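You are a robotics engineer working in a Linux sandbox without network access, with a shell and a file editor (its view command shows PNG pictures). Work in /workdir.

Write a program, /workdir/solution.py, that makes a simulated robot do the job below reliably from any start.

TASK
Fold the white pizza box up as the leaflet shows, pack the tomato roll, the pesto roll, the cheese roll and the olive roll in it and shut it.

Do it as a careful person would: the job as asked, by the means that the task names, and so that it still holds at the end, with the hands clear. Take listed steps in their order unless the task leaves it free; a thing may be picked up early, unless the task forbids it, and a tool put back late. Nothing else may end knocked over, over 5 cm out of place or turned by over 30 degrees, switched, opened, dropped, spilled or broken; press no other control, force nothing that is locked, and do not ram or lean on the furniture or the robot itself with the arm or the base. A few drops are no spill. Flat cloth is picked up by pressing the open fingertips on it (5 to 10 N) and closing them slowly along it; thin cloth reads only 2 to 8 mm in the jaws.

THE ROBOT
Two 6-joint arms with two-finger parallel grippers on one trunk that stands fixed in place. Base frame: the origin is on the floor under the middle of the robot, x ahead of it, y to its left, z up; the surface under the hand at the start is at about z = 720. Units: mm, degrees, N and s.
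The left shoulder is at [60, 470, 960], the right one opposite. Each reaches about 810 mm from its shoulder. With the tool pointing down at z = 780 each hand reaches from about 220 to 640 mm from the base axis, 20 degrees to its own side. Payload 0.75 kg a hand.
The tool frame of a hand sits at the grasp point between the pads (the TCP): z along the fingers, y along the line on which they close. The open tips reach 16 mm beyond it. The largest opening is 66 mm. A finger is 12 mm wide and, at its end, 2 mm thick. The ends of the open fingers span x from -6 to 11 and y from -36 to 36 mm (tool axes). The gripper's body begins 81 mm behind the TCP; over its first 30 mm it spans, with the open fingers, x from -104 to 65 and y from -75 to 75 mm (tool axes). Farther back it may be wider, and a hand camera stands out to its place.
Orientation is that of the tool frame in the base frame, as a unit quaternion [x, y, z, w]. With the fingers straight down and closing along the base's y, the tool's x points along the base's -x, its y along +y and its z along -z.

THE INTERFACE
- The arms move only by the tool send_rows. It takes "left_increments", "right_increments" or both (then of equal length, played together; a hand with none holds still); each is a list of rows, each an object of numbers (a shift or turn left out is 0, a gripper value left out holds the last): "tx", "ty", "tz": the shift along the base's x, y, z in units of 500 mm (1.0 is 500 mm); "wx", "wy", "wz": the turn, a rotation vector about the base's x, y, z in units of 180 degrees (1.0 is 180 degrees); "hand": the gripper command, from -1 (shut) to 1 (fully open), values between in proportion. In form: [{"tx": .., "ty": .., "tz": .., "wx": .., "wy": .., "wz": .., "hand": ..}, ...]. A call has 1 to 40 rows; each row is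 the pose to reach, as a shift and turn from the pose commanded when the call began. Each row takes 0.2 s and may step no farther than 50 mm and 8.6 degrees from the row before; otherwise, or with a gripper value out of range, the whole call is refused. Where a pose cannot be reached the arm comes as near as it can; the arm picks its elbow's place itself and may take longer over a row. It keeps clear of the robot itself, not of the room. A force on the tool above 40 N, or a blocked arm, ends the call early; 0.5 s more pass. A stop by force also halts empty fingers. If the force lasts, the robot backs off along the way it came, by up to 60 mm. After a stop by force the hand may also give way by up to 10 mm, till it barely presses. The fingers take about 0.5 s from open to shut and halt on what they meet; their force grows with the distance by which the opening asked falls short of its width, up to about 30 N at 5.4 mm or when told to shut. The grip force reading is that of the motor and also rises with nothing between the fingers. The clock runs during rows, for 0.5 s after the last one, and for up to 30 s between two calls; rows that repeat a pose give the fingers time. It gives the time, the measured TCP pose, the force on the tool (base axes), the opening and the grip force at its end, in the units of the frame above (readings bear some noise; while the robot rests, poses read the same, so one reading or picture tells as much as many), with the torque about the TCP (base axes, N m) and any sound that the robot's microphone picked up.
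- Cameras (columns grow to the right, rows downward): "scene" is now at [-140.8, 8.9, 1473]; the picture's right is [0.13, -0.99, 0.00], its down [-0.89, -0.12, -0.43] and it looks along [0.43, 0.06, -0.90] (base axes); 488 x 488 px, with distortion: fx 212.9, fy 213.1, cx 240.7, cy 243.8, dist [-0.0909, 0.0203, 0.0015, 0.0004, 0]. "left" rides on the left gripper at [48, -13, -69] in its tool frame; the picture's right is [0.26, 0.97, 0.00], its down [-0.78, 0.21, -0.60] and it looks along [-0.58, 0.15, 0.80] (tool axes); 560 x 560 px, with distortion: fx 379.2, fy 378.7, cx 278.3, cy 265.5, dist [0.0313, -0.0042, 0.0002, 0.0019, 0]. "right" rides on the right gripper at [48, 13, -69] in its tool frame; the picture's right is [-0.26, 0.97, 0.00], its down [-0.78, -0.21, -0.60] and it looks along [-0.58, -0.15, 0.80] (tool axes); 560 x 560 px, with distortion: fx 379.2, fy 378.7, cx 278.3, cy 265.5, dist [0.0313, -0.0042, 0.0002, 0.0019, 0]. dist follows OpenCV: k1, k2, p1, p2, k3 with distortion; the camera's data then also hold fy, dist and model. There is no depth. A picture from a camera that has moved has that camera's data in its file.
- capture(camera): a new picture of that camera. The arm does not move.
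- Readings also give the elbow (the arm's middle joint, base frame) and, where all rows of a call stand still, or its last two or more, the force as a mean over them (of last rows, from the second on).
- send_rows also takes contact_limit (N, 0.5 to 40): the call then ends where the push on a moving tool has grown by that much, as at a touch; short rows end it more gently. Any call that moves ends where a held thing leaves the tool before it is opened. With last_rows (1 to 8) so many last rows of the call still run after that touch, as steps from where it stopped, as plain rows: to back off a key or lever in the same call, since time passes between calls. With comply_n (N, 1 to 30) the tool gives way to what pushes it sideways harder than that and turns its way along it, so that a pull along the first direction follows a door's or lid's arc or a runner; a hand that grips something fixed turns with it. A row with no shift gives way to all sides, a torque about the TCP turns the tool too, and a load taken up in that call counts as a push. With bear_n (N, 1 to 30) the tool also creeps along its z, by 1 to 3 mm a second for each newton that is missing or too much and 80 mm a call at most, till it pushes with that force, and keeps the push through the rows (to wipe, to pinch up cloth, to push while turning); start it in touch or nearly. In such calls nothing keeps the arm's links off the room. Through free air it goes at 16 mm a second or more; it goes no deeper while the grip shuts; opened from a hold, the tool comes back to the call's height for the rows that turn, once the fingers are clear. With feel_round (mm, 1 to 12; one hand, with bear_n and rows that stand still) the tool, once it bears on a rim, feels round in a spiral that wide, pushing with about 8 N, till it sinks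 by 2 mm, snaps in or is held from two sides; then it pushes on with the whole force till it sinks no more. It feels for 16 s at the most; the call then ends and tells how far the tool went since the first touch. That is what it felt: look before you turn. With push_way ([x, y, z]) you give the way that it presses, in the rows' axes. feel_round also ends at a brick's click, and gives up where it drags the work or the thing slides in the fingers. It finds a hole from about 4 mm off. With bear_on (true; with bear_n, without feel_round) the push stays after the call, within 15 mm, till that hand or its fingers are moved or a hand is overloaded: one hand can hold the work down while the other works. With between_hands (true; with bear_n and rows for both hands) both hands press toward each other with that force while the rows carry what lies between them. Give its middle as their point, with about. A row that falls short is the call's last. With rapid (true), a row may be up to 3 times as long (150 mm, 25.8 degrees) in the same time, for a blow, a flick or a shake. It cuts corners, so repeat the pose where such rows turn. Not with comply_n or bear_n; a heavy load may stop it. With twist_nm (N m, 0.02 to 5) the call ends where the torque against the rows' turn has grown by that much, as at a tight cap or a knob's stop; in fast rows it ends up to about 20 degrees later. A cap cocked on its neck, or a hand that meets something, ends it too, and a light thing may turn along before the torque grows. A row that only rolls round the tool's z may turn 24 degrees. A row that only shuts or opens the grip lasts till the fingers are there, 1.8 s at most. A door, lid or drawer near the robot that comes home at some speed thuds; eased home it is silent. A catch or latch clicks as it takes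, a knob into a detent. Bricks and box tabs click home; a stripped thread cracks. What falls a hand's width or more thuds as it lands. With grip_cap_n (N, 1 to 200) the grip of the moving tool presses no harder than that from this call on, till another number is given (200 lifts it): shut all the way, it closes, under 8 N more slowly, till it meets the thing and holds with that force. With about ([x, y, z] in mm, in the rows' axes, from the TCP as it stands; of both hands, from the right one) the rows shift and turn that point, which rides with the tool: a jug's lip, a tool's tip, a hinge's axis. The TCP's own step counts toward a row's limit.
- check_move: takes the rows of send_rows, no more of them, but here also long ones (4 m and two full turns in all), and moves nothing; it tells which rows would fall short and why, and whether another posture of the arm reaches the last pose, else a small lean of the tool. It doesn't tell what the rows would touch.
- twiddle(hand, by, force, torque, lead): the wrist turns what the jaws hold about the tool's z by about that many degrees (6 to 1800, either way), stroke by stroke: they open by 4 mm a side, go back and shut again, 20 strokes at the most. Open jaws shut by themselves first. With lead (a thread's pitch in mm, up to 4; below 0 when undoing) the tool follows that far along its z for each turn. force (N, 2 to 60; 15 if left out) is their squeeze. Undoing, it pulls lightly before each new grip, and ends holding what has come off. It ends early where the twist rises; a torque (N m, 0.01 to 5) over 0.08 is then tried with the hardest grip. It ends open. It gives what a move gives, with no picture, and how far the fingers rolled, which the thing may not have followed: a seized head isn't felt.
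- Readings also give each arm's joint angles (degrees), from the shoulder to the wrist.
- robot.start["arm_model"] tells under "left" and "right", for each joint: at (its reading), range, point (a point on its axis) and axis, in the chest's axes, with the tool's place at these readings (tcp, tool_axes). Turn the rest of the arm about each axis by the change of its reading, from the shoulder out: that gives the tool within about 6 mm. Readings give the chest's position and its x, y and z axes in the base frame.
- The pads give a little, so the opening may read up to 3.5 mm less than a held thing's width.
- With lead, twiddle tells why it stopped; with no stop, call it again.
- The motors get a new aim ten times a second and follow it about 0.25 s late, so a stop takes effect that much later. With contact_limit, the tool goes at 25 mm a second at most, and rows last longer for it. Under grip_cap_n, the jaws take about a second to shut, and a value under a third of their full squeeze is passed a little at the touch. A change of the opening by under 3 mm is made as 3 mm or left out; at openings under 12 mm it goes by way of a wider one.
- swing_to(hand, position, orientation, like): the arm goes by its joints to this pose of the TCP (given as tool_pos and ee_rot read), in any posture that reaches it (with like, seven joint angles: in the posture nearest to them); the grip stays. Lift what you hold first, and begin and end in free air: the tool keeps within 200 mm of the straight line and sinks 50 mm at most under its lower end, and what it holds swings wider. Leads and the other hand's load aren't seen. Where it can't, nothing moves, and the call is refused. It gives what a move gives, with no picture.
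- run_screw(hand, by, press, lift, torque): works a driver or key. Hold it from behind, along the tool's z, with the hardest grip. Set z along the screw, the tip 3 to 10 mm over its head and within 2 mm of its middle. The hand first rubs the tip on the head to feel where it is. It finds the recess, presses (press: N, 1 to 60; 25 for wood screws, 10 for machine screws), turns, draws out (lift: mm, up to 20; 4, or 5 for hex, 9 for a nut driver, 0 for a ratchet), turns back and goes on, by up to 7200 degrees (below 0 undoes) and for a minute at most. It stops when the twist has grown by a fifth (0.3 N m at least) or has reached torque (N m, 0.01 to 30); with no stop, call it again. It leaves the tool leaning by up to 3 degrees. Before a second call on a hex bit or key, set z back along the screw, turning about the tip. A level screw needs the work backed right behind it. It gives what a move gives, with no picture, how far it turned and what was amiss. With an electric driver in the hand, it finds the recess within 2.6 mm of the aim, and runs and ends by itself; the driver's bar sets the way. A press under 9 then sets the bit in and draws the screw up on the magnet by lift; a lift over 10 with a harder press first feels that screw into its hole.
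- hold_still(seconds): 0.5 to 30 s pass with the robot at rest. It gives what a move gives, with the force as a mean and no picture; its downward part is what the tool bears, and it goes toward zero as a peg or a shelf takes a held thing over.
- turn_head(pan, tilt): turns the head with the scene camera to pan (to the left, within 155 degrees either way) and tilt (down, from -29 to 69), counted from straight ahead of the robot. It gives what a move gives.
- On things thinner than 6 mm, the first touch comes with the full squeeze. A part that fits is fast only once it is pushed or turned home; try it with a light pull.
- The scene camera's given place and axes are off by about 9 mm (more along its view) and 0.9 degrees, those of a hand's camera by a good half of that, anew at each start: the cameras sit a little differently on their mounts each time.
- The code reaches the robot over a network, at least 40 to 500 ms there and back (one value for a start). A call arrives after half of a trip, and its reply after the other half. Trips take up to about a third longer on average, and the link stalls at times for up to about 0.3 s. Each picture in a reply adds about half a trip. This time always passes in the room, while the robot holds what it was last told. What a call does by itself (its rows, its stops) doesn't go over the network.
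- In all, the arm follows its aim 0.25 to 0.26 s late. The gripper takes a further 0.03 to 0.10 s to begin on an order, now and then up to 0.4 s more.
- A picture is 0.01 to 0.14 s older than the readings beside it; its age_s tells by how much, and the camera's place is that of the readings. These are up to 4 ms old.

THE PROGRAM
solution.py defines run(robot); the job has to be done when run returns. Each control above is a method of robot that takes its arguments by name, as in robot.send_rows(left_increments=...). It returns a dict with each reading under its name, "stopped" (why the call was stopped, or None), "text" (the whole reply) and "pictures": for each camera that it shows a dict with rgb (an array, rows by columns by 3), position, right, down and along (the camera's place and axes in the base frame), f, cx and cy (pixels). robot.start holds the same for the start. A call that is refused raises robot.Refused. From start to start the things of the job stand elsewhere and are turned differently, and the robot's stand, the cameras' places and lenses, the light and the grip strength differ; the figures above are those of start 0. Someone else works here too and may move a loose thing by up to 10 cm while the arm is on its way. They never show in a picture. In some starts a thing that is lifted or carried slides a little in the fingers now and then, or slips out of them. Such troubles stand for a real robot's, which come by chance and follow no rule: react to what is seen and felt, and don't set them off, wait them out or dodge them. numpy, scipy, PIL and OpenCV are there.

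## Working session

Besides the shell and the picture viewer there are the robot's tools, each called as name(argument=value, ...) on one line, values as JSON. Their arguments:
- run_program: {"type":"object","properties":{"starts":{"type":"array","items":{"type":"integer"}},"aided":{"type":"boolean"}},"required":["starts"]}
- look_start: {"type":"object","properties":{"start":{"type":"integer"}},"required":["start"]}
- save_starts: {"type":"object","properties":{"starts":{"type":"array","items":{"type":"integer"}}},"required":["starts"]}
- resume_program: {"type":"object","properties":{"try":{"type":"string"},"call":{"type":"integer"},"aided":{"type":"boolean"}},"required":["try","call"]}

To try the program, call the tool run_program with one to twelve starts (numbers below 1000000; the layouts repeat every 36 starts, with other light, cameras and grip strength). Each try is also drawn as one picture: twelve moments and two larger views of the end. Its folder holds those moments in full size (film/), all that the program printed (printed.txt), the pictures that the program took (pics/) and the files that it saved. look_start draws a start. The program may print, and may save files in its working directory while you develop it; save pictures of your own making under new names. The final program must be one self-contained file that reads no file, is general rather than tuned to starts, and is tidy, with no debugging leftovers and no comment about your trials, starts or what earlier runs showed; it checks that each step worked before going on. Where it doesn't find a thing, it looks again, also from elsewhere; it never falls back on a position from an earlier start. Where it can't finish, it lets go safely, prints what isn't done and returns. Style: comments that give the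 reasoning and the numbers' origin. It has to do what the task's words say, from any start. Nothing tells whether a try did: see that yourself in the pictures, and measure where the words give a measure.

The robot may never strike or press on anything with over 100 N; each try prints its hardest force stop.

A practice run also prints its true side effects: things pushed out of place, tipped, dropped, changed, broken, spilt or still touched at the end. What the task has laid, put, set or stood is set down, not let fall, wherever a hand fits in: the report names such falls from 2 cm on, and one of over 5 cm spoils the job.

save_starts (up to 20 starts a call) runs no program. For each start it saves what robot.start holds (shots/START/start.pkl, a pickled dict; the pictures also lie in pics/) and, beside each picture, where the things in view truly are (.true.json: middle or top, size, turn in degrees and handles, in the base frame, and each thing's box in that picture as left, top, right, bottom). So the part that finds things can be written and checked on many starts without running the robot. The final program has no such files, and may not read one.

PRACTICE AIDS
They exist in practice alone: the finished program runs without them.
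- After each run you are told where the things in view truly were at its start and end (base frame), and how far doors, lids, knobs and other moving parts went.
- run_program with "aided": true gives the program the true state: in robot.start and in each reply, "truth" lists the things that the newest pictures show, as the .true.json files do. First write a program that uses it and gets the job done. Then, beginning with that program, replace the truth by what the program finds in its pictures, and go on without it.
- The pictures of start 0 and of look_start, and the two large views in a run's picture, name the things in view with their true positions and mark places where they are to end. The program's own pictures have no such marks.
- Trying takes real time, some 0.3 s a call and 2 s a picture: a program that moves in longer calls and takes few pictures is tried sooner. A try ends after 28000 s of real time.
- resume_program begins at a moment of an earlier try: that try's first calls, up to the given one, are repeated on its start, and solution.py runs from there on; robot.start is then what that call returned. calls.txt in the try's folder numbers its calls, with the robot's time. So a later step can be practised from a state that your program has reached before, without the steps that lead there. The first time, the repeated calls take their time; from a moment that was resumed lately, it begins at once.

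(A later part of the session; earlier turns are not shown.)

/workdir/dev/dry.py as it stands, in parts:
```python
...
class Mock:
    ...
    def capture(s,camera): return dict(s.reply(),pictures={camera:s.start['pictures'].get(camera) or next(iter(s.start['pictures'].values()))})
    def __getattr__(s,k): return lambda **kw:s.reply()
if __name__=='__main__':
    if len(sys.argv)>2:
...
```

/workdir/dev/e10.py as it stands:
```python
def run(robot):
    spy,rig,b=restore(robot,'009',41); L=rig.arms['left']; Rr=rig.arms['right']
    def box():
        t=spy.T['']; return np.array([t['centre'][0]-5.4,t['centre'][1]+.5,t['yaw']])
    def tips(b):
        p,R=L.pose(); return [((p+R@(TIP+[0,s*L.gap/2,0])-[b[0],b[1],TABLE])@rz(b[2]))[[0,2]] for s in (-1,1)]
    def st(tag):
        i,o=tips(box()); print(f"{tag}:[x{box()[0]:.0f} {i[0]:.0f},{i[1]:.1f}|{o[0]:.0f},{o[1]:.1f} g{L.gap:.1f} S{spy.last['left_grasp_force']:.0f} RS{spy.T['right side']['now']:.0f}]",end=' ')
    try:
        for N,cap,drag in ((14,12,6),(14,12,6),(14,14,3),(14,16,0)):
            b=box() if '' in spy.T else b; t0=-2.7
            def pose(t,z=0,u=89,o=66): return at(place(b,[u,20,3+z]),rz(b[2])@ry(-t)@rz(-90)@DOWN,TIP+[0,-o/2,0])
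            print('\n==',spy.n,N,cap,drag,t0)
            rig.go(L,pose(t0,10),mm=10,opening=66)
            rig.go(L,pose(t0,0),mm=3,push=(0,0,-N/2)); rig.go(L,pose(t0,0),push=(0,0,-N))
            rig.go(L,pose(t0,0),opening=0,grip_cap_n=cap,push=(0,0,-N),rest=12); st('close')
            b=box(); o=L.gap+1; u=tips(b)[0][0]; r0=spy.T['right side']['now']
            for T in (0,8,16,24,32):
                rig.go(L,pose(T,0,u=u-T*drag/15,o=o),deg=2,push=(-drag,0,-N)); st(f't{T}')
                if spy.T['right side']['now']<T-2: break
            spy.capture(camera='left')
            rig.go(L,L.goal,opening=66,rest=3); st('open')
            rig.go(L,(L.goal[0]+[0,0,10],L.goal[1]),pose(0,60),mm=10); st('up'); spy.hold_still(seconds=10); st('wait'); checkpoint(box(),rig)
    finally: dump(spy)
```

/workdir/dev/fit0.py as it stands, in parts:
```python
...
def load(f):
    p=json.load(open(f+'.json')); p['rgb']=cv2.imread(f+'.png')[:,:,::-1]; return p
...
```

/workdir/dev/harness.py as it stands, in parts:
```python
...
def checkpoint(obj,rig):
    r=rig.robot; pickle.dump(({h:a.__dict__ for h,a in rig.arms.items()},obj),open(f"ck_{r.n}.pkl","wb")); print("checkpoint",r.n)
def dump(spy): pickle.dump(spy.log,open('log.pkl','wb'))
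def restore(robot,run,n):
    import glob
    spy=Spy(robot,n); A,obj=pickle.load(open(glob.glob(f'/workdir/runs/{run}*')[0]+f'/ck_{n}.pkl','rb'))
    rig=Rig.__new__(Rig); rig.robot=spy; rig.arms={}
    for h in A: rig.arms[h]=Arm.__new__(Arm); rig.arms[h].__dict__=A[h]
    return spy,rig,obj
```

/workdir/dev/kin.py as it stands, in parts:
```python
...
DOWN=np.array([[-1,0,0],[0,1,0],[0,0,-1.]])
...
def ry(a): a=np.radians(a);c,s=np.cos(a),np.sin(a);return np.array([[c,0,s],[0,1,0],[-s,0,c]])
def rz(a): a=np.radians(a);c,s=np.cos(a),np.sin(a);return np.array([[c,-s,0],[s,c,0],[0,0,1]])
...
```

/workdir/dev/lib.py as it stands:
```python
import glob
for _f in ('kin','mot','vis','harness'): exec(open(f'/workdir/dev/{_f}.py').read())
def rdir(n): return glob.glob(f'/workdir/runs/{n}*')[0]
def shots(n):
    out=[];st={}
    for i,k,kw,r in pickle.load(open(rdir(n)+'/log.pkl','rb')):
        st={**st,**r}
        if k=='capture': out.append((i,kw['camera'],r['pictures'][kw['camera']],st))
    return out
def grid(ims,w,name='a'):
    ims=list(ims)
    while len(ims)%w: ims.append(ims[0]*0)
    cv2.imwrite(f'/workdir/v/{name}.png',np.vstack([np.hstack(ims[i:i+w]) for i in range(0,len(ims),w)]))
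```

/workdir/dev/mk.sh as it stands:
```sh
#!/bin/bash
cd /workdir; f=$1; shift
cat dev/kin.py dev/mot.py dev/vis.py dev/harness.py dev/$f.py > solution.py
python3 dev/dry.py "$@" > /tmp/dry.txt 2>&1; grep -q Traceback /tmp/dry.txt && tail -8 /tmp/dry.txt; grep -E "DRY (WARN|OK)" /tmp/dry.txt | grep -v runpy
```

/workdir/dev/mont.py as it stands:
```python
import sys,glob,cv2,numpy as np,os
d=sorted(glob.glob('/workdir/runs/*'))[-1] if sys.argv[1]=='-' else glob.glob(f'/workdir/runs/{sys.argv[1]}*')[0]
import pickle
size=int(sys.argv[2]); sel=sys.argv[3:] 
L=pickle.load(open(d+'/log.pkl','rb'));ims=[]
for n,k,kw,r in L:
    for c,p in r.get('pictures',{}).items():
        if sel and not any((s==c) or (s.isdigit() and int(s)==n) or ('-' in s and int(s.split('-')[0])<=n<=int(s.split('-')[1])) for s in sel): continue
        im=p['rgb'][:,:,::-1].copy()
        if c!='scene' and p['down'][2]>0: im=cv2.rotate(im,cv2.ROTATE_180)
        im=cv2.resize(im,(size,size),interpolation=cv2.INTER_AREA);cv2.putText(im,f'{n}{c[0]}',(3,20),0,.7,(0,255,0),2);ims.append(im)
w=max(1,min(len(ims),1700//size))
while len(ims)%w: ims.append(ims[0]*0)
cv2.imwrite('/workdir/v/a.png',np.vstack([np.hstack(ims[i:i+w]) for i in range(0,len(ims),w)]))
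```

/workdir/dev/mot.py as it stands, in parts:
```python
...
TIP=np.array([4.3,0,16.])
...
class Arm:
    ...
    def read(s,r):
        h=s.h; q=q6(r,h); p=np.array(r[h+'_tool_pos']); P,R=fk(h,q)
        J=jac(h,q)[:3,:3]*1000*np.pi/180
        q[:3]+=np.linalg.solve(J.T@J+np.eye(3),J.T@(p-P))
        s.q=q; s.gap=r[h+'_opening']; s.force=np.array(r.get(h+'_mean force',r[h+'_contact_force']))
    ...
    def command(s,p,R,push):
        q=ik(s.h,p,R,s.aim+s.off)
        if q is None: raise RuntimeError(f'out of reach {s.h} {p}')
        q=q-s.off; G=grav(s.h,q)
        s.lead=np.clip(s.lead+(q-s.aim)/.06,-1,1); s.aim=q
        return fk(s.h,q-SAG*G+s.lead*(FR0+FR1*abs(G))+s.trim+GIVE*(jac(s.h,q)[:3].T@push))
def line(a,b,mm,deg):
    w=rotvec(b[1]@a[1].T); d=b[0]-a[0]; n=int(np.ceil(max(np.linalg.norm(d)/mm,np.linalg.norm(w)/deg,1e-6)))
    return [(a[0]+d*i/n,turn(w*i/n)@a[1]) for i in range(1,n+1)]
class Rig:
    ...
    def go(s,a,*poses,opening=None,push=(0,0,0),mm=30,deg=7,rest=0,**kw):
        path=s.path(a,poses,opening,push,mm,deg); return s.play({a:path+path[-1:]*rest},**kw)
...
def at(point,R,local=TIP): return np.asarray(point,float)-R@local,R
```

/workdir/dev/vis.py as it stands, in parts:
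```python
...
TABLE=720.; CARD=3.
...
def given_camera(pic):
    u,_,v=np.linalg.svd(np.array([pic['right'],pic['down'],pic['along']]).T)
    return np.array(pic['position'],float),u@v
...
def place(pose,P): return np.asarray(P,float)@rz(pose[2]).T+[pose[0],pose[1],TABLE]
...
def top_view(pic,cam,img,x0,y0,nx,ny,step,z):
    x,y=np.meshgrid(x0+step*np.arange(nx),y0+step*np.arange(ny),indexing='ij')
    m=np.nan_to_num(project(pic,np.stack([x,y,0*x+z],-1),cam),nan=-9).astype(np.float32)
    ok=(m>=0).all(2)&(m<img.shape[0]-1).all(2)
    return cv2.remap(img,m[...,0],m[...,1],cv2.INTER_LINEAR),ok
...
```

resume_program(try="009_start35", call=41, aided=true)

```text
start 35: the program ran to its end; ended at 205 s after 40 calls; force stops 0; side effects: none; picture: runs/015_start35/film.png
truly, at the start (base frame, mm): white pizza box middle [417.0, 109.0, 721.0], turned 4.0 degrees; tomato roll middle [300.0, -289.0, 742.0], turned 177.0 degrees; white pizza box inside top [417.0, 111.0, 723.0], turned 4.0 degrees; pesto roll middle [390.0, -294.0, 742.0], turned -103.0 degrees; cheese roll middle [306.0, -193.0, 742.0], turned -23.0 degrees; olive roll middle [396.0, -198.0, 742.0], turned 57.0 degrees; white pizza box left side middle [293.0, 100.0, 721.0], turned to 0.0 degrees (shut 90.0, open 0.0); white pizza box left front ear middle [302.0, -19.0, 721.0], turned to -0.0 degrees (shut 90.0, open 0.0); white pizza box front wall middle [426.0, -10.0, 721.0], turned to -0.0 degrees (shut 90.0, open 0.0); white pizza box wall top middle [428.0, -39.0, 721.0], turned to -0.0 degrees (shut 90.0, open 0.0); white pizza box inner wall middle [430.0, -67.0, 721.0], turned to -0.0 degrees (shut 90.0, open 0.0); white pizza box left back ear middle [284.0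, 219.0, 721.0], turned to 0.0 degrees (shut 90.0, open 0.0); white pizza box back wall middle [409.0, 229.0, 721.0], turned to -0.0 degrees (shut 90.0, open 0.0); serving board middle [348.0, -243.0, 726.0], turned 177.0 degrees; white pizza box right side middle [542.0, 119.0, 721.0], turned to 0.0 degrees (shut 90.0, open 0.0); white pizza box right front ear middle [550.0, -1.0, 721.0], turned to -0.0 degrees (shut 90.0, open 0.0)
truly, at the end (base frame, mm): white pizza box middle [375.0, 225.0, 722.0], turned 2.0 degrees; tomato roll middle [300.0, -289.0, 742.0], turned 177.0 degrees; white pizza box inside top [375.0, 227.0, 723.0], turned 2.0 degrees; pesto roll middle [390.0, -294.0, 742.0], turned -103.0 degrees; cheese roll middle [306.0, -193.0, 742.0], turned -23.0 degrees; olive roll middle [396.0, -198.0, 742.0], turned 57.0 degrees; white pizza box right side middle [500.0, 229.0, 722.0], turned to 0.0 degrees (shut 90.0, open 0.0); white pizza box right back ear middle [496.0, 349.0, 722.0], turned to 0.1 degrees (shut 90.0, open 0.0); white pizza box inner wall middle [381.0, 48.0, 722.0], turned to -0.0 degrees (shut 90.0, open 0.0); white pizza box wall top middle [380.0, 77.0, 722.0], turned to -0.0 degrees (shut 90.0, open 0.0); white pizza box right front ear middle [504.0, 109.0, 722.0], turned to 0.1 degrees (shut 90.0, open 0.0); white pizza box front wall middle [379.0, 105.0, 722.0], turned to 0.0 degrees (shut 90.0, open 0.0); white pizza box back wall middle [371.0, 345.0, 722.0], turned to 0.0 degrees (shut 90.0, open 0.0); white pizza box right lid wing middle [482.0, 467.0, 722.0], turned to 0.0 degrees (shut 90.0, open 0.0); white pizza box left front ear middle [255.0, 101.0, 722.0], turned to 0.0 degrees (shut 90.0, open 0.0);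 white pizza box lid middle [367.0, 459.0, 722.0], turned to -0.0 degrees (shut 90.0, open 0.0)
truly, parts that move: white pizza box left side turns from 90 (shut) to 0 (open) degrees: 0 at the start, 0 to 0 on the way, 0 at the end; white pizza box left front ear turns from 90 (shut) to 0 (open) degrees: -0 at the start, -0 to 0.1 on the way, 0 at the end; white pizza box front wall turns from 90 (shut) to 0 (open) degrees: -0 at the start, -0 to 0.1 on the way, 0 at the end; white pizza box wall top turns from 90 (shut) to 0 (open) degrees: -0 at the start, -0 to -0 on the way, -0 at the end; white pizza box inner wall turns from 90 (shut) to 0 (open) degrees: -0 at the start, -0 to -0 on the way, -0 at the end; white pizza box left back ear turns from 90 (shut) to 0 (open) degrees: 0 at the start, 0 to 0 on the way, 0 at the end; white pizza box back wall turns from 90 (shut) to 0 (open) degrees: -0 at the start, -0 to -0 on the way, 0 at the end; white pizza box right side turns from 90 (shut) to 0 (open) degrees: 0 at the start, 0 to 3.5 on the way, 0 at the end

== 41 14 12 6 -2.7
close:[x426 91,3.9|149,1.4 g58.1 S10 RS0] t0:[x418 94,4.3|148,3.3 g54.0 S10 RS2] t8:[x412 100,3.9|139,8.2 g39.1 S0 RS-0] open:[x407 100,4.5|166,14.4 g66.1 S0 RS0] up:[x406 108,59.3|174,60.2 g66.1 S0 RS0] wait:[x406 108,59.3|174,60.2 g66.1 S0 RS0] checkpoint 51

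== 51 14 12 6 -2.7
close:[x409 90,3.7|148,1.2 g58.9 S11 RS0] t0:[x401 93,4.0|148,3.0 g55.1 S11 RS2] t8:[x396 98,4.3|133,8.0 g35.7 S1 RS0] open:[x392 99,4.7|164,15.0 g65.7 S0 RS0] up:[x392 105,58.1|171,59.1 g66.1 S0 RS0] wait:[x392 105,58.1|171,59.1 g66.1 S0 RS0] checkpoint 61

== 61 14 14 3 -2.7
close:[x394 90,3.9|148,1.4 g58.1 S13 RS0] t0:[x391 93,4.1|148,3.8 g54.7 S13 RS3] t8:[x386 99,4.0|138,8.9 g39.5 S0 RS0] open:[x381 97,6.0|163,16.1 g66.1 S0 RS0] up:[x381 101,58.1|168,58.9 g66.1 S0 RS0] wait:[x381 101,58.1|168,58.9 g66.1 S0 RS0] checkpoint 71

== 71 14 16 0 -2.7
close:[x383 89,3.6|148,1.1 g58.5 S15 RS0] t0:[x383 89,4.1|148,4.6 g58.5 S14 RS4] t8:[x381 102,4.4|131,8.6 g29.6 S0 RS0] open:[x370 100,5.1|165,15.7 g66.1 S0 RS0] up:[x370 101,56.2|167,56.9 g66.1 S0 RS0] wait:[x370 101,56.2|167,56.9 g66.1 S0 RS0] checkpoint 81
```

```bash
cd /workdir; python3 - <<'E'
s=open('dev/mot.py').read()
s=s.replace("s.lead=np.clip(s.lead+(q-s.aim)/.06,-1,1); s.aim=q","s.lead=np.clip(s.lead+(q-s.aim)/.06,-1,1); s.aim=q\n        if push[2]<0: s.lead[1]=1")
open('dev/mot.py','w').write(s)
s=open('dev/e10.py').read()
s=s.replace("((14,12,6),(14,12,6),(14,14,3),(14,16,0))","((13,12,0),(13,14,0),(13,16,0),(13,16,0))").replace("mm=10); st('up')","mm=10); st('up'); print('F',Fz)").replace("            for T in (0,8","            Fz=[]\n            for T in (0,8").replace("st(f't{T}')","st(f't{T}'); Fz.append(L.force)")
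open('dev/e10.py','w').write(s)
E
dev/mk.sh e10 009 41
```

```text
DRY OK 40 calls 55 s
```

resume_program(try="009_start35", call=41, aided=true)

```text
start 35: the program ran to its end; ended at 224 s after 50 calls; force stops 0; side effects: none; picture: runs/016_start35/film.png
truly, at the start (base frame, mm): white pizza box middle [417.0, 109.0, 721.0], turned 4.0 degrees; tomato roll middle [300.0, -289.0, 742.0], turned 177.0 degrees; white pizza box inside top [417.0, 111.0, 723.0], turned 4.0 degrees; pesto roll middle [390.0, -294.0, 742.0], turned -103.0 degrees; cheese roll middle [306.0, -193.0, 742.0], turned -23.0 degrees; olive roll middle [396.0, -198.0, 742.0], turned 57.0 degrees; white pizza box left side middle [293.0, 100.0, 721.0], turned to 0.0 degrees (shut 90.0, open 0.0); white pizza box left front ear middle [302.0, -19.0, 721.0], turned to -0.0 degrees (shut 90.0, open 0.0); white pizza box front wall middle [426.0, -10.0, 721.0], turned to -0.0 degrees (shut 90.0, open 0.0); white pizza box wall top middle [428.0, -39.0, 721.0], turned to -0.0 degrees (shut 90.0, open 0.0); white pizza box inner wall middle [430.0, -67.0, 721.0], turned to -0.0 degrees (shut 90.0, open 0.0); white pizza box left back ear middle [284.0, 219.0, 721.0], turned to 0.0 degrees (shut 90.0, open 0.0); white pizza box back wall middle [409.0, 229.0, 721.0], turned to -0.0 degrees (shut 90.0, open 0.0); serving board middle [348.0, -243.0, 726.0], turned 177.0 degrees; white pizza box right side middle [542.0, 119.0, 721.0], turned to 0.0 degrees (shut 90.0, open 0.0); white pizza box right front ear middle [550.0, -1.0, 721.0], turned to -0.0 degrees (shut 90.0, open 0.0)
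truly, at the end (base frame, mm): white pizza box middle [412.0, 231.0, 722.0], turned 0.0 degrees; tomato roll middle [300.0, -289.0, 742.0], turned 177.0 degrees; white pizza box inside top [412.0, 233.0, 723.0], turned 0.0 degrees; pesto roll middle [390.0, -294.0, 742.0], turned -103.0 degrees; cheese roll middle [306.0, -193.0, 742.0], turned -23.0 degrees; olive roll middle [396.0, -198.0, 742.0], turned 57.0 degrees; white pizza box right side middle [534.0, 231.0, 733.0], turned to 27.6 degrees (shut 90.0, open 0.0); white pizza box right back ear middle [534.0, 350.0, 733.0], turned to 0.0 degrees (shut 90.0, open 0.0); white pizza box inner wall middle [412.0, 54.0, 722.0], turned to -0.0 degrees (shut 90.0, open 0.0); white pizza box wall top middle [412.0, 82.0, 722.0], turned to -0.0 degrees (shut 90.0, open 0.0); white pizza box right front ear middle [534.0, 111.0, 733.0], turned to 0.0 degrees (shut 90.0, open 0.0); white pizza box front wall middle [412.0, 111.0, 722.0], turned to 0.1 degrees (shut 90.0, open 0.0); white pizza box back wall middle [413.0, 351.0, 721.0], turned to -0.0 degrees (shut 90.0, open 0.0); white pizza box left front ear middle [288.0, 111.0, 722.0], turned to 0.0 degrees (shut 90.0, open 0.0); white pizza box right lid wing middle [527.0, 468.0, 722.0], turned to 0.0 degrees (shut 90.0, open 0.0); white pizza box lid middle [413.0, 465.0, 721.0], turned to 0.0 degrees (shut 90.0, open 0.0)
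truly, parts that move: white pizza box left side turns from 90 (shut) to 0 (open) degrees: 0 at the start, 0 to 0 on the way, 0 at the end; white pizza box left front ear turns from 90 (shut) to 0 (open) degrees: -0 at the start, -0 to -0 on the way, 0 at the end; white pizza box front wall turns from 90 (shut) to 0 (open) degrees: -0 at the start, -0 to 0.2 on the way, 0.1 at the end; white pizza box wall top turns from 90 (shut) to 0 (open) degrees: -0 at the start, -0 to -0 on the way, -0 at the end; white pizza box inner wall turns from 90 (shut) to 0 (open) degrees: -0 at the start, -0 to -0 on the way, -0 at the end; white pizza box left back ear turns from 90 (shut) to 0 (open) degrees: 0 at the start, 0 to 0 on the way, 0 at the end; white pizza box back wall turns from 90 (shut) to 0 (open) degrees: -0 at the start, -0 to 0.1 on the way, -0 at the end; white pizza box right side turns from 90 (shut) to 0 (open) degrees: 0 at the start, 0 to 57.2 on the way, 27.6 at the end

== 41 13 12 0 -2.7
close:[x426 90,3.9|149,1.5 g58.5 S10 RS0] t0:[x426 90,3.9|148,3.7 g58.1 S10 RS3] t8:[x426 90,3.9|147,11.8 g57.8 S10 RS12] t16:[x438 91,4.4|107,8.6 g16.0 S2 RS2] open:[x430 89,4.9|151,24.5 g65.4 S0 RS2] up:[x427 89,59.2|155,60.1 g66.1 S0 RS2] F [array([14.7, -4.7, 25.1]), array([13.2, -3.8, 25.9]), array([-6.7,  0. , 18. ])]
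wait:[x427 89,59.2|155,60.1 g66.1 S0 RS2] checkpoint 52

== 52 13 14 0 -2.7
close:[x430 90,4.0|148,1.5 g58.5 S13 RS2] t0:[x430 90,3.7|148,3.8 g58.5 S12 RS5] t8:[x430 90,4.0|147,12.2 g57.8 S13 RS15] t16:[x430 90,4.1|145,19.9 g57.4 S12 RS24] t24:[x430 90,4.7|142,27.8 g56.2 S12 RS34] t32:[x426 100,5.8|139,31.2 g47.1 S12 RS35] open:[x423 99,5.3|152,40.1 g63.5 S0 RS14] up:[x420 100,59.8|166,61.0 g66.1 S0 RS14] F [array([15.5, -5.7, 22.9]), array([14.5, -6.8, 23.9]), array([14.1, -6.5, 23.3]), array([ 6.8, -5.8, 25.4]), array([ 5.2, -4.7, 19.7])]
wait:[x420 100,59.8|166,61.0 g66.1 S0 RS14] checkpoint 65

== 65 13 16 0 -2.7
close:[x423 90,3.8|147,1.4 g56.2 S13 RS14] t0:[x424 90,3.9|145,3.8 g55.9 S12 RS17] t8:[x424 90,3.9|144,11.6 g55.1 S12 RS26] t16:[x424 90,4.3|142,19.5 g54.3 S13 RS36] t24:[x420 99,4.9|141,24.1 g46.0 S13 RS41] t32:[x420 99,5.2|138,30.0 g46.0 S13 RS49] open:[x417 99,5.3|152,40.3 g63.5 S0 RS21] up:[x414 97,58.6|163,59.8 g65.7 S0 RS21] F [array([15.5, -6.2, 24.6]), array([14.5, -6. , 25.1]), array([ 9.2, -6.2, 25. ]), array([ 8.8, -5.8, 21.5]), array([ 5. , -5.2, 18.9])]
wait:[x414 97,58.6|163,59.8 g65.7 S0 RS21] checkpoint 78

== 78 13 16 0 -2.7
close:[x418 92,3.8|143,1.6 g50.9 S13 RS22] t0:[x418 92,3.7|143,3.6 g50.5 S12 RS25] t8:[x418 92,4.2|142,11.1 g49.8 S13 RS34] t16:[x418 92,4.3|139,17.9 g49.0 S12 RS43] t24:[x415 99,4.8|138,22.6 g42.9 S13 RS49] t32:[x415 99,5.2|135,28.3 g42.9 S13 RS57] open:[x411 98,5.5|152,41.1 g64.2 S0 RS28] up:[x407 100,58.9|165,60.1 g65.7 S0 RS28] F [array([15.3, -5.2, 24.1]), array([12.5, -5.7, 24.6]), array([ 9.5, -5.7, 25.3]), array([ 7.9, -5.6, 23.3]), array([ 1.1, -3. , 23.2])]
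wait:[x407 100,58.9|165,60.1 g65.7 S0 RS28] checkpoint 91
```

```bash
cd /workdir; cat > dev/e11.py <<'E'
def run(robot):
    spy,rig,b=restore(robot,'016',91); L=rig.arms['left']; Rr=rig.arms['right']
    def box():
        t=spy.T['']; return np.array([t['centre'][0]-5.4,t['centre'][1]+.5,t['yaw']])
    def tips(b):
        p,R=L.pose(); return [((p+R@(TIP+[0,s*L.gap/2,0])-[b[0],b[1],TABLE])@rz(b[2]))[[0,2]] for s in (-1,1)]
    def st(tag):
        i,o=tips(box()); print(f"{tag}:[x{box()[0]:.0f} {i[0]:.0f},{i[1]:.1f}|{o[0]:.0f},{o[1]:.1f} g{L.gap:.1f} S{spy.last['left_grasp_force']:.0f} RS{spy.T['right side']['now']:.0f}]",end=' ')
    try:
        for N,cap,top in ((13,16,48),(13,16,48),(13,16,30),(13,16,48)):
            b=box() if '' in spy.T else b; t0=-2.7; r0=spy.T['right side']['now'] if 'right side' in spy.T else 28
            ue=100.5+51*np.cos(np.radians(r0)); o0=min(66,ue-92+14)
            def pose(t,z=0,u=92,o=o0): return at(place(b,[u,20,3+z]),rz(b[2])@ry(-t)@rz(-90)@DOWN,TIP+[0,-o/2,0])
            print('\n==',spy.n,N,cap,t0)
            rig.go(L,pose(t0,70),pose(t0,10),mm=10,opening=o0)
            rig.go(L,pose(t0,0),mm=3,push=(0,0,-N/2)); rig.go(L,pose(t0,0),push=(0,0,-N))
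            rig.go(L,pose(t0,0),opening=0,grip_cap_n=cap,push=(0,0,-N),rest=12); st('close')
            b=box(); u=tips(b)[0][0]
            for T in range(12,top+1,12):
                rig.go(L,*[pose(t,0,u=u+min(1,t/30)*(97-u),o=L.gap+1) for t in (T-8,T-4,T)],deg=2,push=(0,0,-N)); st(f't{T}')
            spy.capture(camera='left'); spy.capture(camera='right')
            g=L.gap+1; rig.go(L,pose(T,2,u=97,o=g),pose(T/2,3,u=95,o=66),opening=66,rest=3); st('open')
            rig.go(L,pose(0,70,u=95,o=66),mm=10); st('up'); spy.hold_still(seconds=5); st('wait'); checkpoint(box(),rig)
    finally: dump(spy)
E
dev/mk.sh e11 016 91
```

```text
close:[x407 114,-19.6|114,-19.6 g0.0 S0 RS28] t12:[x407 88,-19.4|88,-19.4 g0.0 S0 RS28] t24:[x407 83,-18.2|83,-18.2 g0.0 S0 RS28] t36:[x407 80,-17.6|80,-17.6 g0.0 S0 RS28] t48:[x407 77,-21.3|77,-21.3 g0.0 S0 RS28]    DRY WARN call 11 left {'jump'} [ 31.  38.  97. -33.  22. -34.]
close:[x407 114,-19.6|114,-19.6 g0.0 S0 RS28] t12:[x407 88,-19.4|88,-19.4 g0.0 S0 RS28] t24:[x407 83,-18.2|83,-18.2 g0.0 S0 RS28] t36:[x407 80,-17.6|80,-17.6 g0.0 S0 RS28] t48:[x407 77,-21.3|77,-21.3 g0.0 S0 RS28]    DRY WARN call 24 left {'jump'} [ 31.  38.  97. -33.  22. -34.]
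close:[x407 114,-19.6|114,-19.6 g0.0 S0 RS28] t12:[x407 88,-19.4|88,-19.4 g0.0 S0 RS28] t24:[x407 83,-18.2|83,-18.2 g0.0 S0 RS28] t36:[x407 80,-17.6|80,-17.6 g0.0 S0 RS28] t48:[x407 77,-21.3|77,-21.3 g0.0 S0 RS28]    DRY WARN call 48 left {'jump'} [ 31.  38.  97. -33.  22. -34.]
DRY OK 50 calls 79 s
```

resume_program(try="016_start35", call=91, aided=true)

```text
start 35: the program ran to its end; ended at 353 s after 50 calls; force stops 1, the hardest at 63 N; side effects: none; picture: runs/017_start35/film.png
truly, at the start (base frame, mm): white pizza box middle [417.0, 109.0, 721.0], turned 4.0 degrees; tomato roll middle [300.0, -289.0, 742.0], turned 177.0 degrees; white pizza box inside top [417.0, 111.0, 723.0], turned 4.0 degrees; pesto roll middle [390.0, -294.0, 742.0], turned -103.0 degrees; cheese roll middle [306.0, -193.0, 742.0], turned -23.0 degrees; olive roll middle [396.0, -198.0, 742.0], turned 57.0 degrees; white pizza box left side middle [293.0, 100.0, 721.0], turned to 0.0 degrees (shut 90.0, open 0.0); white pizza box left front ear middle [302.0, -19.0, 721.0], turned to -0.0 degrees (shut 90.0, open 0.0); white pizza box front wall middle [426.0, -10.0, 721.0], turned to -0.0 degrees (shut 90.0, open 0.0); white pizza box wall top middle [428.0, -39.0, 721.0], turned to -0.0 degrees (shut 90.0, open 0.0); white pizza box inner wall middle [430.0, -67.0, 721.0], turned to -0.0 degrees (shut 90.0, open 0.0); white pizza box left back ear middle [284.0, 219.0, 721.0], turned to 0.0 degrees (shut 90.0, open 0.0); white pizza box back wall middle [409.0, 229.0, 721.0], turned to -0.0 degrees (shut 90.0, open 0.0); serving board middle [348.0, -243.0, 726.0], turned 177.0 degrees; white pizza box right side middle [542.0, 119.0, 721.0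], turned to 0.0 degrees (shut 90.0, open 0.0); white pizza box right front ear middle [550.0, -1.0, 721.0], turned to -0.0 degrees (shut 90.0, open 0.0)
truly, at the end (base frame, mm): white pizza box middle [458.0, 221.0, 722.0], turned -1.0 degrees; tomato roll middle [300.0, -289.0, 742.0], turned 177.0 degrees; white pizza box inside top [458.0, 223.0, 723.0], turned -1.0 degrees; pesto roll middle [390.0, -294.0, 742.0], turned -103.0 degrees; cheese roll middle [306.0, -193.0, 742.0], turned -23.0 degrees; olive roll middle [396.0, -198.0, 742.0], turned 57.0 degrees; white pizza box right side middle [564.0, 220.0, 746.0], turned to 75.3 degrees (shut 90.0, open 0.0); white pizza box right back ear middle [565.0, 339.0, 746.0], turned to -0.8 degrees (shut 90.0, open 0.0); white pizza box inner wall middle [456.0, 44.0, 722.0], turned to -0.0 degrees (shut 90.0, open 0.0); white pizza box wall top middle [456.0, 72.0, 722.0], turned to -0.0 degrees (shut 90.0, open 0.0); white pizza box front wall middle [457.0, 101.0, 722.0], turned to 0.1 degrees (shut 90.0, open 0.0); white pizza box right front ear middle [562.0, 100.0, 746.0], turned to -0.0 degrees (shut 90.0, open 0.0); white pizza box left front ear middle [332.0, 103.0, 722.0], turned to 0.0 degrees (shut 90.0, open 0.0); white pizza box back wall middle [460.0, 341.0, 722.0], turned to 0.0 degrees (shut 90.0, open 0.0); white pizza box right lid wing middle [576.0, 457.0, 722.0], turned to 0.2 degrees (shut 90.0, open 0.0); white pizza box lid middle [461.0, 455.0, 721.0], turned to -0.0 degrees (shut 90.0, open 0.0)
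truly, parts that move: white pizza box left side turns from 90 (shut) to 0 (open) degrees: 0 at the start, 0 to 0.4 on the way, 0.4 at the end; white pizza box left front ear turns from 90 (shut) to 0 (open) degrees: -0 at the start, -0 to 0.1 on the way, 0 at the end; white pizza box front wall turns from 90 (shut) to 0 (open) degrees: -0 at the start, -0 to 0.2 on the way, 0.1 at the end; white pizza box wall top turns from 90 (shut) to 0 (open) degrees: -0 at the start, -0 to -0 on the way, -0 at the end; white pizza box inner wall turns from 90 (shut) to 0 (open) degrees: -0 at the start, -0 to -0 on the way, -0 at the end; white pizza box left back ear turns from 90 (shut) to 0 (open) degrees: 0 at the start, 0 to 0 on the way, 0 at the end; white pizza box back wall turns from 90 (shut) to 0 (open) degrees: -0 at the start, -0 to 0.8 on the way, 0 at the end; white pizza box right side turns from 90 (shut) to 0 (open) degrees: 0 at the start, 0 to 131.1 on the way, 75.3 at the end

== 91 13 16 -2.7
close:[x415 93,3.8|138,1.6 g45.2 S12 RS30] t12:[x415 93,4.1|135,12.7 g42.6 S13 RS49] t24:[x414 98,4.7|132,19.8 g37.2 S12 RS61] t36:[x416 98,4.7|128,26.7 g36.9 S11 RS74] t48:[x419 95,5.2|105,15.7 g14.4 S2 RS117] open:[x417 95,5.4|155,33.0 g65.7 S0 RS68] up:[x417 93,69.5|159,70.4 g66.1 S0 RS68] wait:[x417 93,69.5|159,70.4 g66.1 S0 RS68] checkpoint 104

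== 104 13 16 -2.7
close:[x430 96,3.9|99,3.7 g2.7 S13 RS88] t12:[x430 96,4.2|99,4.7 g2.3 S13 RS100] t24:[x430 97,4.6|99,5.7 g2.7 S13 RS109] t36:[x431 96,5.1|99,7.1 g3.4 S14 RS118] t48:[x432 95,4.6|97,6.8 g3.0 S12 RS130] open:[x431 96,5.6|155,33.2 g65.4 S0 RS73] up:[x431 95,69.1|161,70.0 g65.4 S0 RS73] wait:[x431 95,69.1|161,70.0 g65.4 S0 RS73] checkpoint 117

== 117 13 16 -2.7
close:[x442 96,4.0|99,3.9 g3.0 S13 RS89] t12:[x442 96,4.2|99,4.7 g2.7 S12 RS102] t24:[x442 97,4.6|99,5.6 g2.3 S12 RS112] open:[x441 96,5.2|161,19.7 g66.1 S0 RS73] up:[x441 96,70.1|162,70.9 g66.1 S0 RS73] wait:[x441 96,70.1|162,70.9 g66.1 S0 RS73] checkpoint 128

== 128 13 16 -2.7
close:[x453 94,3.8|99,3.6 g4.9 S13 RS88] t12:[x453 94,4.2|99,5.1 g4.6 S12 RS102] t24:[x453 96,4.7|98,5.6 g2.3 S12 RS113] t36:[x454 97,5.0|99,6.7 g2.7 S13 RS121] STOPPED stopped in row 7 (left hand): the force on the tool passed its limit at 63 N (the readings are from after the stop); the commanded pose is now the measured one
t48:[x455 94,6.8|96,9.3 g3.4 S12 RS130] open:[x453 95,5.4|155,32.3 g66.1 S0 RS75] up:[x453 93,67.6|159,67.3 g66.1 S0 RS75] wait:[x453 93,67.6|159,67.3 g66.1 S0 RS75] checkpoint 141
```

```bash
cd /workdir; python3 dev/mont.py - 420; python3 - <<'E'
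exec(open('/workdir/dev/lib.py').read())
L=pickle.load(open(rdir('017')+'/log.pkl','rb'))
for n,k,kw,r in L:
    if k=='send_rows' and (n in range(95,100) or n in range(108,113) or n>130): print(n,r['left_contact_force'],r['left_wrist_torque'],r['left_joint angles'])
E
```

```text
95 [-18.6, 7.8, 27.2] [0.02, 1.03, 0.01] [25.6, 52.7, 0.0, 69.2, -0.7, 58.4, -66.9]
96 [8.3, -4.7, 27.3] [0.36, 1.42, 0.1] [28.5, 44.3, 0.0, 86.2, -11.2, 37.4, -56.9]
97 [3.3, -3.9, 26.6] [0.58, 1.14, 0.35] [31.3, 40.5, 0.0, 97.1, -32.8, 22.7, -34.4]
98 [-2.1, 1.9, 25.4] [0.22, 0.83, -0.11] [34.2, 39.3, 0.0, 106.1, -83.1, 16.9, 17.1]
99 [-2.9, 1.8, 18.4] [0.26, -0.19, 0.09] [37.4, 41.3, 0.0, 112.7, -119.9, 26.6, 56.8]
108 [-12.8, 5.2, 24.4] [0.3, 0.6, 0.01] [26.2, 52.2, 0.0, 69.8, -0.6, 57.8, -66.7]
109 [8.6, -5.1, 25.0] [0.32, 0.73, 0.14] [29.3, 44.8, 0.0, 86.2, -11.9, 36.6, -55.6]
110 [3.6, -4.0, 25.7] [0.25, 0.54, 0.21] [32.0, 41.7, 0.0, 96.6, -34.4, 22.3, -32.1]
111 [-2.4, -1.1, 23.5] [1.38, 0.63, 0.91] [34.8, 41.1, 0.0, 105.2, -85.4, 17.3, 20.3]
112 [0.0, 1.2, 25.7] [0.59, 0.93, 0.22] [37.1, 43.1, 0.0, 110.7, -121.0, 27.1, 57.2]
131 [1.5, -0.1, 22.4] [0.19, 0.85, -0.02] [25.7, 56.8, 0.0, 60.5, -1.1, 62.6, -67.1]
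132 [7.1, -3.6, 23.7] [0.24, 1.09, 0.04] [25.9, 56.7, 0.0, 60.5, -0.9, 62.6, -67.0]
133 [10.4, -5.6, 23.8] [0.25, 0.77, 0.01] [28.6, 48.3, 0.0, 78.9, -10.6, 40.4, -57.8]
134 [1.9, -3.8, 23.6] [0.43, 0.41, 0.29] [31.3, 44.6, 0.0, 90.2, -30.3, 25.0, -37.3]
135 [-2.5, -2.3, 21.6] [0.94, 0.07, 0.77] [33.8, 43.6, 0.0, 99.2, -76.5, 17.5, 10.4]
136 [-1.7, -0.1, 0.9] [0.32, -0.25, 0.24] [36.1, 44.8, 0.0, 105.2, -116.4, 24.8, 50.3]
139 [-18.4, 9.8, 8.9] [-0.16, -0.19, -0.16] [29.3, 46.2, 0.0, 83.3, -23.8, 28.6, -45.4]
140 [-27.3, 11.5, 2.0] [-0.01, -0.34, -0.01] [24.8, 55.4, 0.0, 50.0, -1.9, 72.5, -67.0]
```

View /workdir/v/a.png

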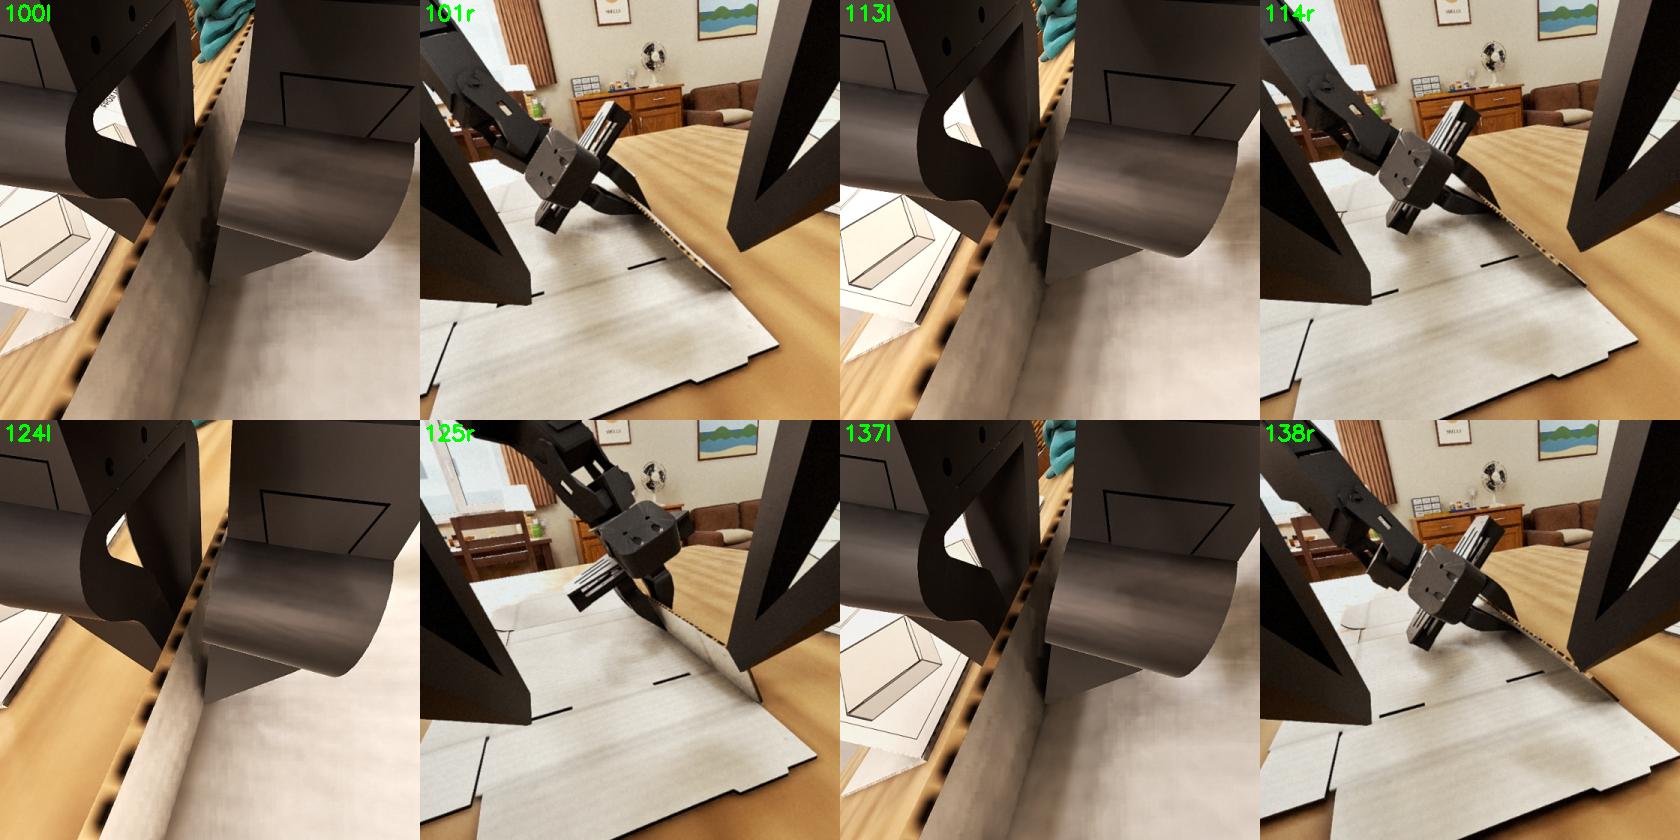

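```bash
cd /workdir; cat > dev/lay.py <<'E'
exec(open('/workdir/dev/lib.py').read())
import json
def truth(s): return {t['name']:t for f in glob.glob(f'/workdir/shots/{s}/pics/*.true.json') for t in json.load(open(f))['things']}
if __name__=='__main__':
  ims=[]
  for s in range(36):
    st=pickle.load(open(f'/workdir/shots/{s}/start.pkl','rb')); pic=st['pictures']['scene']; T=truth(s)
    img,ok=top_view(pic,given_camera(pic),pic['rgb'],100,-700,140,340,5,720)
    im=np.ascontiguousarray(img[::-1,::-1,::-1])
    for x in (200,400,600): cv2.line(im,(0,139-(x-100)//5),(8,139-(x-100)//5),(0,255,0))
    for y in (-400,0,400): cv2.line(im,(339-(y+700)//5,0),(339-(y+700)//5,139),(0,255,0) if y==0 else (255,100,0))
    cv2.putText(im,str(s),(10,14),0,.5,(0,255,255),1); ims.append(im)
    b=T['white pizza box']; d=T.get('serving board'); print(s,b['centre'][:2],b['yaw'],d and d['centre'][:2],d and d['yaw'],end=' | ')
  grid(ims,5)
E
python3 dev/lay.py
```

```text
0 [465.0, 350.0] 6.0 None None | 1 [388.0, 190.0] 5.0 [385.0, -211.0] -176.0 | 2 [366.0, 168.0] -3.0 [335.0, -227.0] -149.0 | 3 [356.0, 199.0] -27.0 [330.0, -276.0] 101.0 | 4 [400.0, 264.0] -30.0 [450.0, -78.0] 158.0 | 5 [475.0, 231.0] -15.0 [497.0, -135.0] 129.0 | 6 [422.0, 221.0] 16.0 [311.0, -137.0] 93.0 | 7 [449.0, 289.0] -18.0 [458.0, -140.0] -8.0 | 8 [421.0, 351.0] -11.0 [461.0, -86.0] -7.0 | 9 [447.0, 220.0] -1.0 [365.0, -170.0] 95.0 | 10 [367.0, 192.0] 19.0 [406.0, -142.0] 78.0 | 11 [351.0, 229.0] -4.0 [419.0, -140.0] 111.0 | 12 [446.0, 328.0] 4.0 [459.0, -30.0] -173.0 | 13 [471.0, 300.0] -10.0 [351.0, -64.0] 88.0 | 14 [457.0, 262.0] -20.0 [454.0, -134.0] -180.0 | 15 [415.0, 216.0] -30.0 [402.0, -136.0] -176.0 | 16 [413.0, 190.0] 13.0 [452.0, -218.0] 136.0 | 17 [451.0, 351.0] 2.0 [463.0, -124.0] -45.0 | 18 [471.0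, 305.0] 34.0 None None | 19 [538.0, 346.0] 5.0 [497.0, -51.0] -78.0 | 20 [503.0, 340.0] 16.0 [464.0, -56.0] 148.0 | 21 [533.0, 305.0] -2.0 [475.0, -17.0] 7.0 | 22 [455.0, 323.0] 21.0 [399.0, -76.0] 38.0 | 23 [414.0, 229.0] 32.0 [401.0, -164.0] -124.0 | 24 [424.0, 176.0] 15.0 [448.0, -173.0] -172.0 | 25 [400.0, 237.0] 20.0 [472.0, -101.0] 10.0 | 26 [510.0, 374.0] 34.0 [473.0, 1.0] -108.0 | 27 [410.0, 193.0] -12.0 [385.0, -122.0] 93.0 | 28 [397.0, 267.0] 23.0 [427.0, -135.0] 50.0 | 29 [485.0, 336.0] -21.0 [511.0, -103.0] -32.0 | 30 [443.0, 258.0] -17.0 None None | 31 [459.0, 252.0] -14.0 [435.0, -170.0] -136.0 | 32 [468.0, 300.0] -4.0 [387.0, -101.0] -58.0 | 33 [450.0, 226.0] -24.0 [487.0, -163.0] -124.0 | 34 [529.0, 293.0] 11.0 [513.0, -91.0] 135.0 | 35 [417.0, 109.0] 4.0 [348.0, -243.0] 177.0 | 
```

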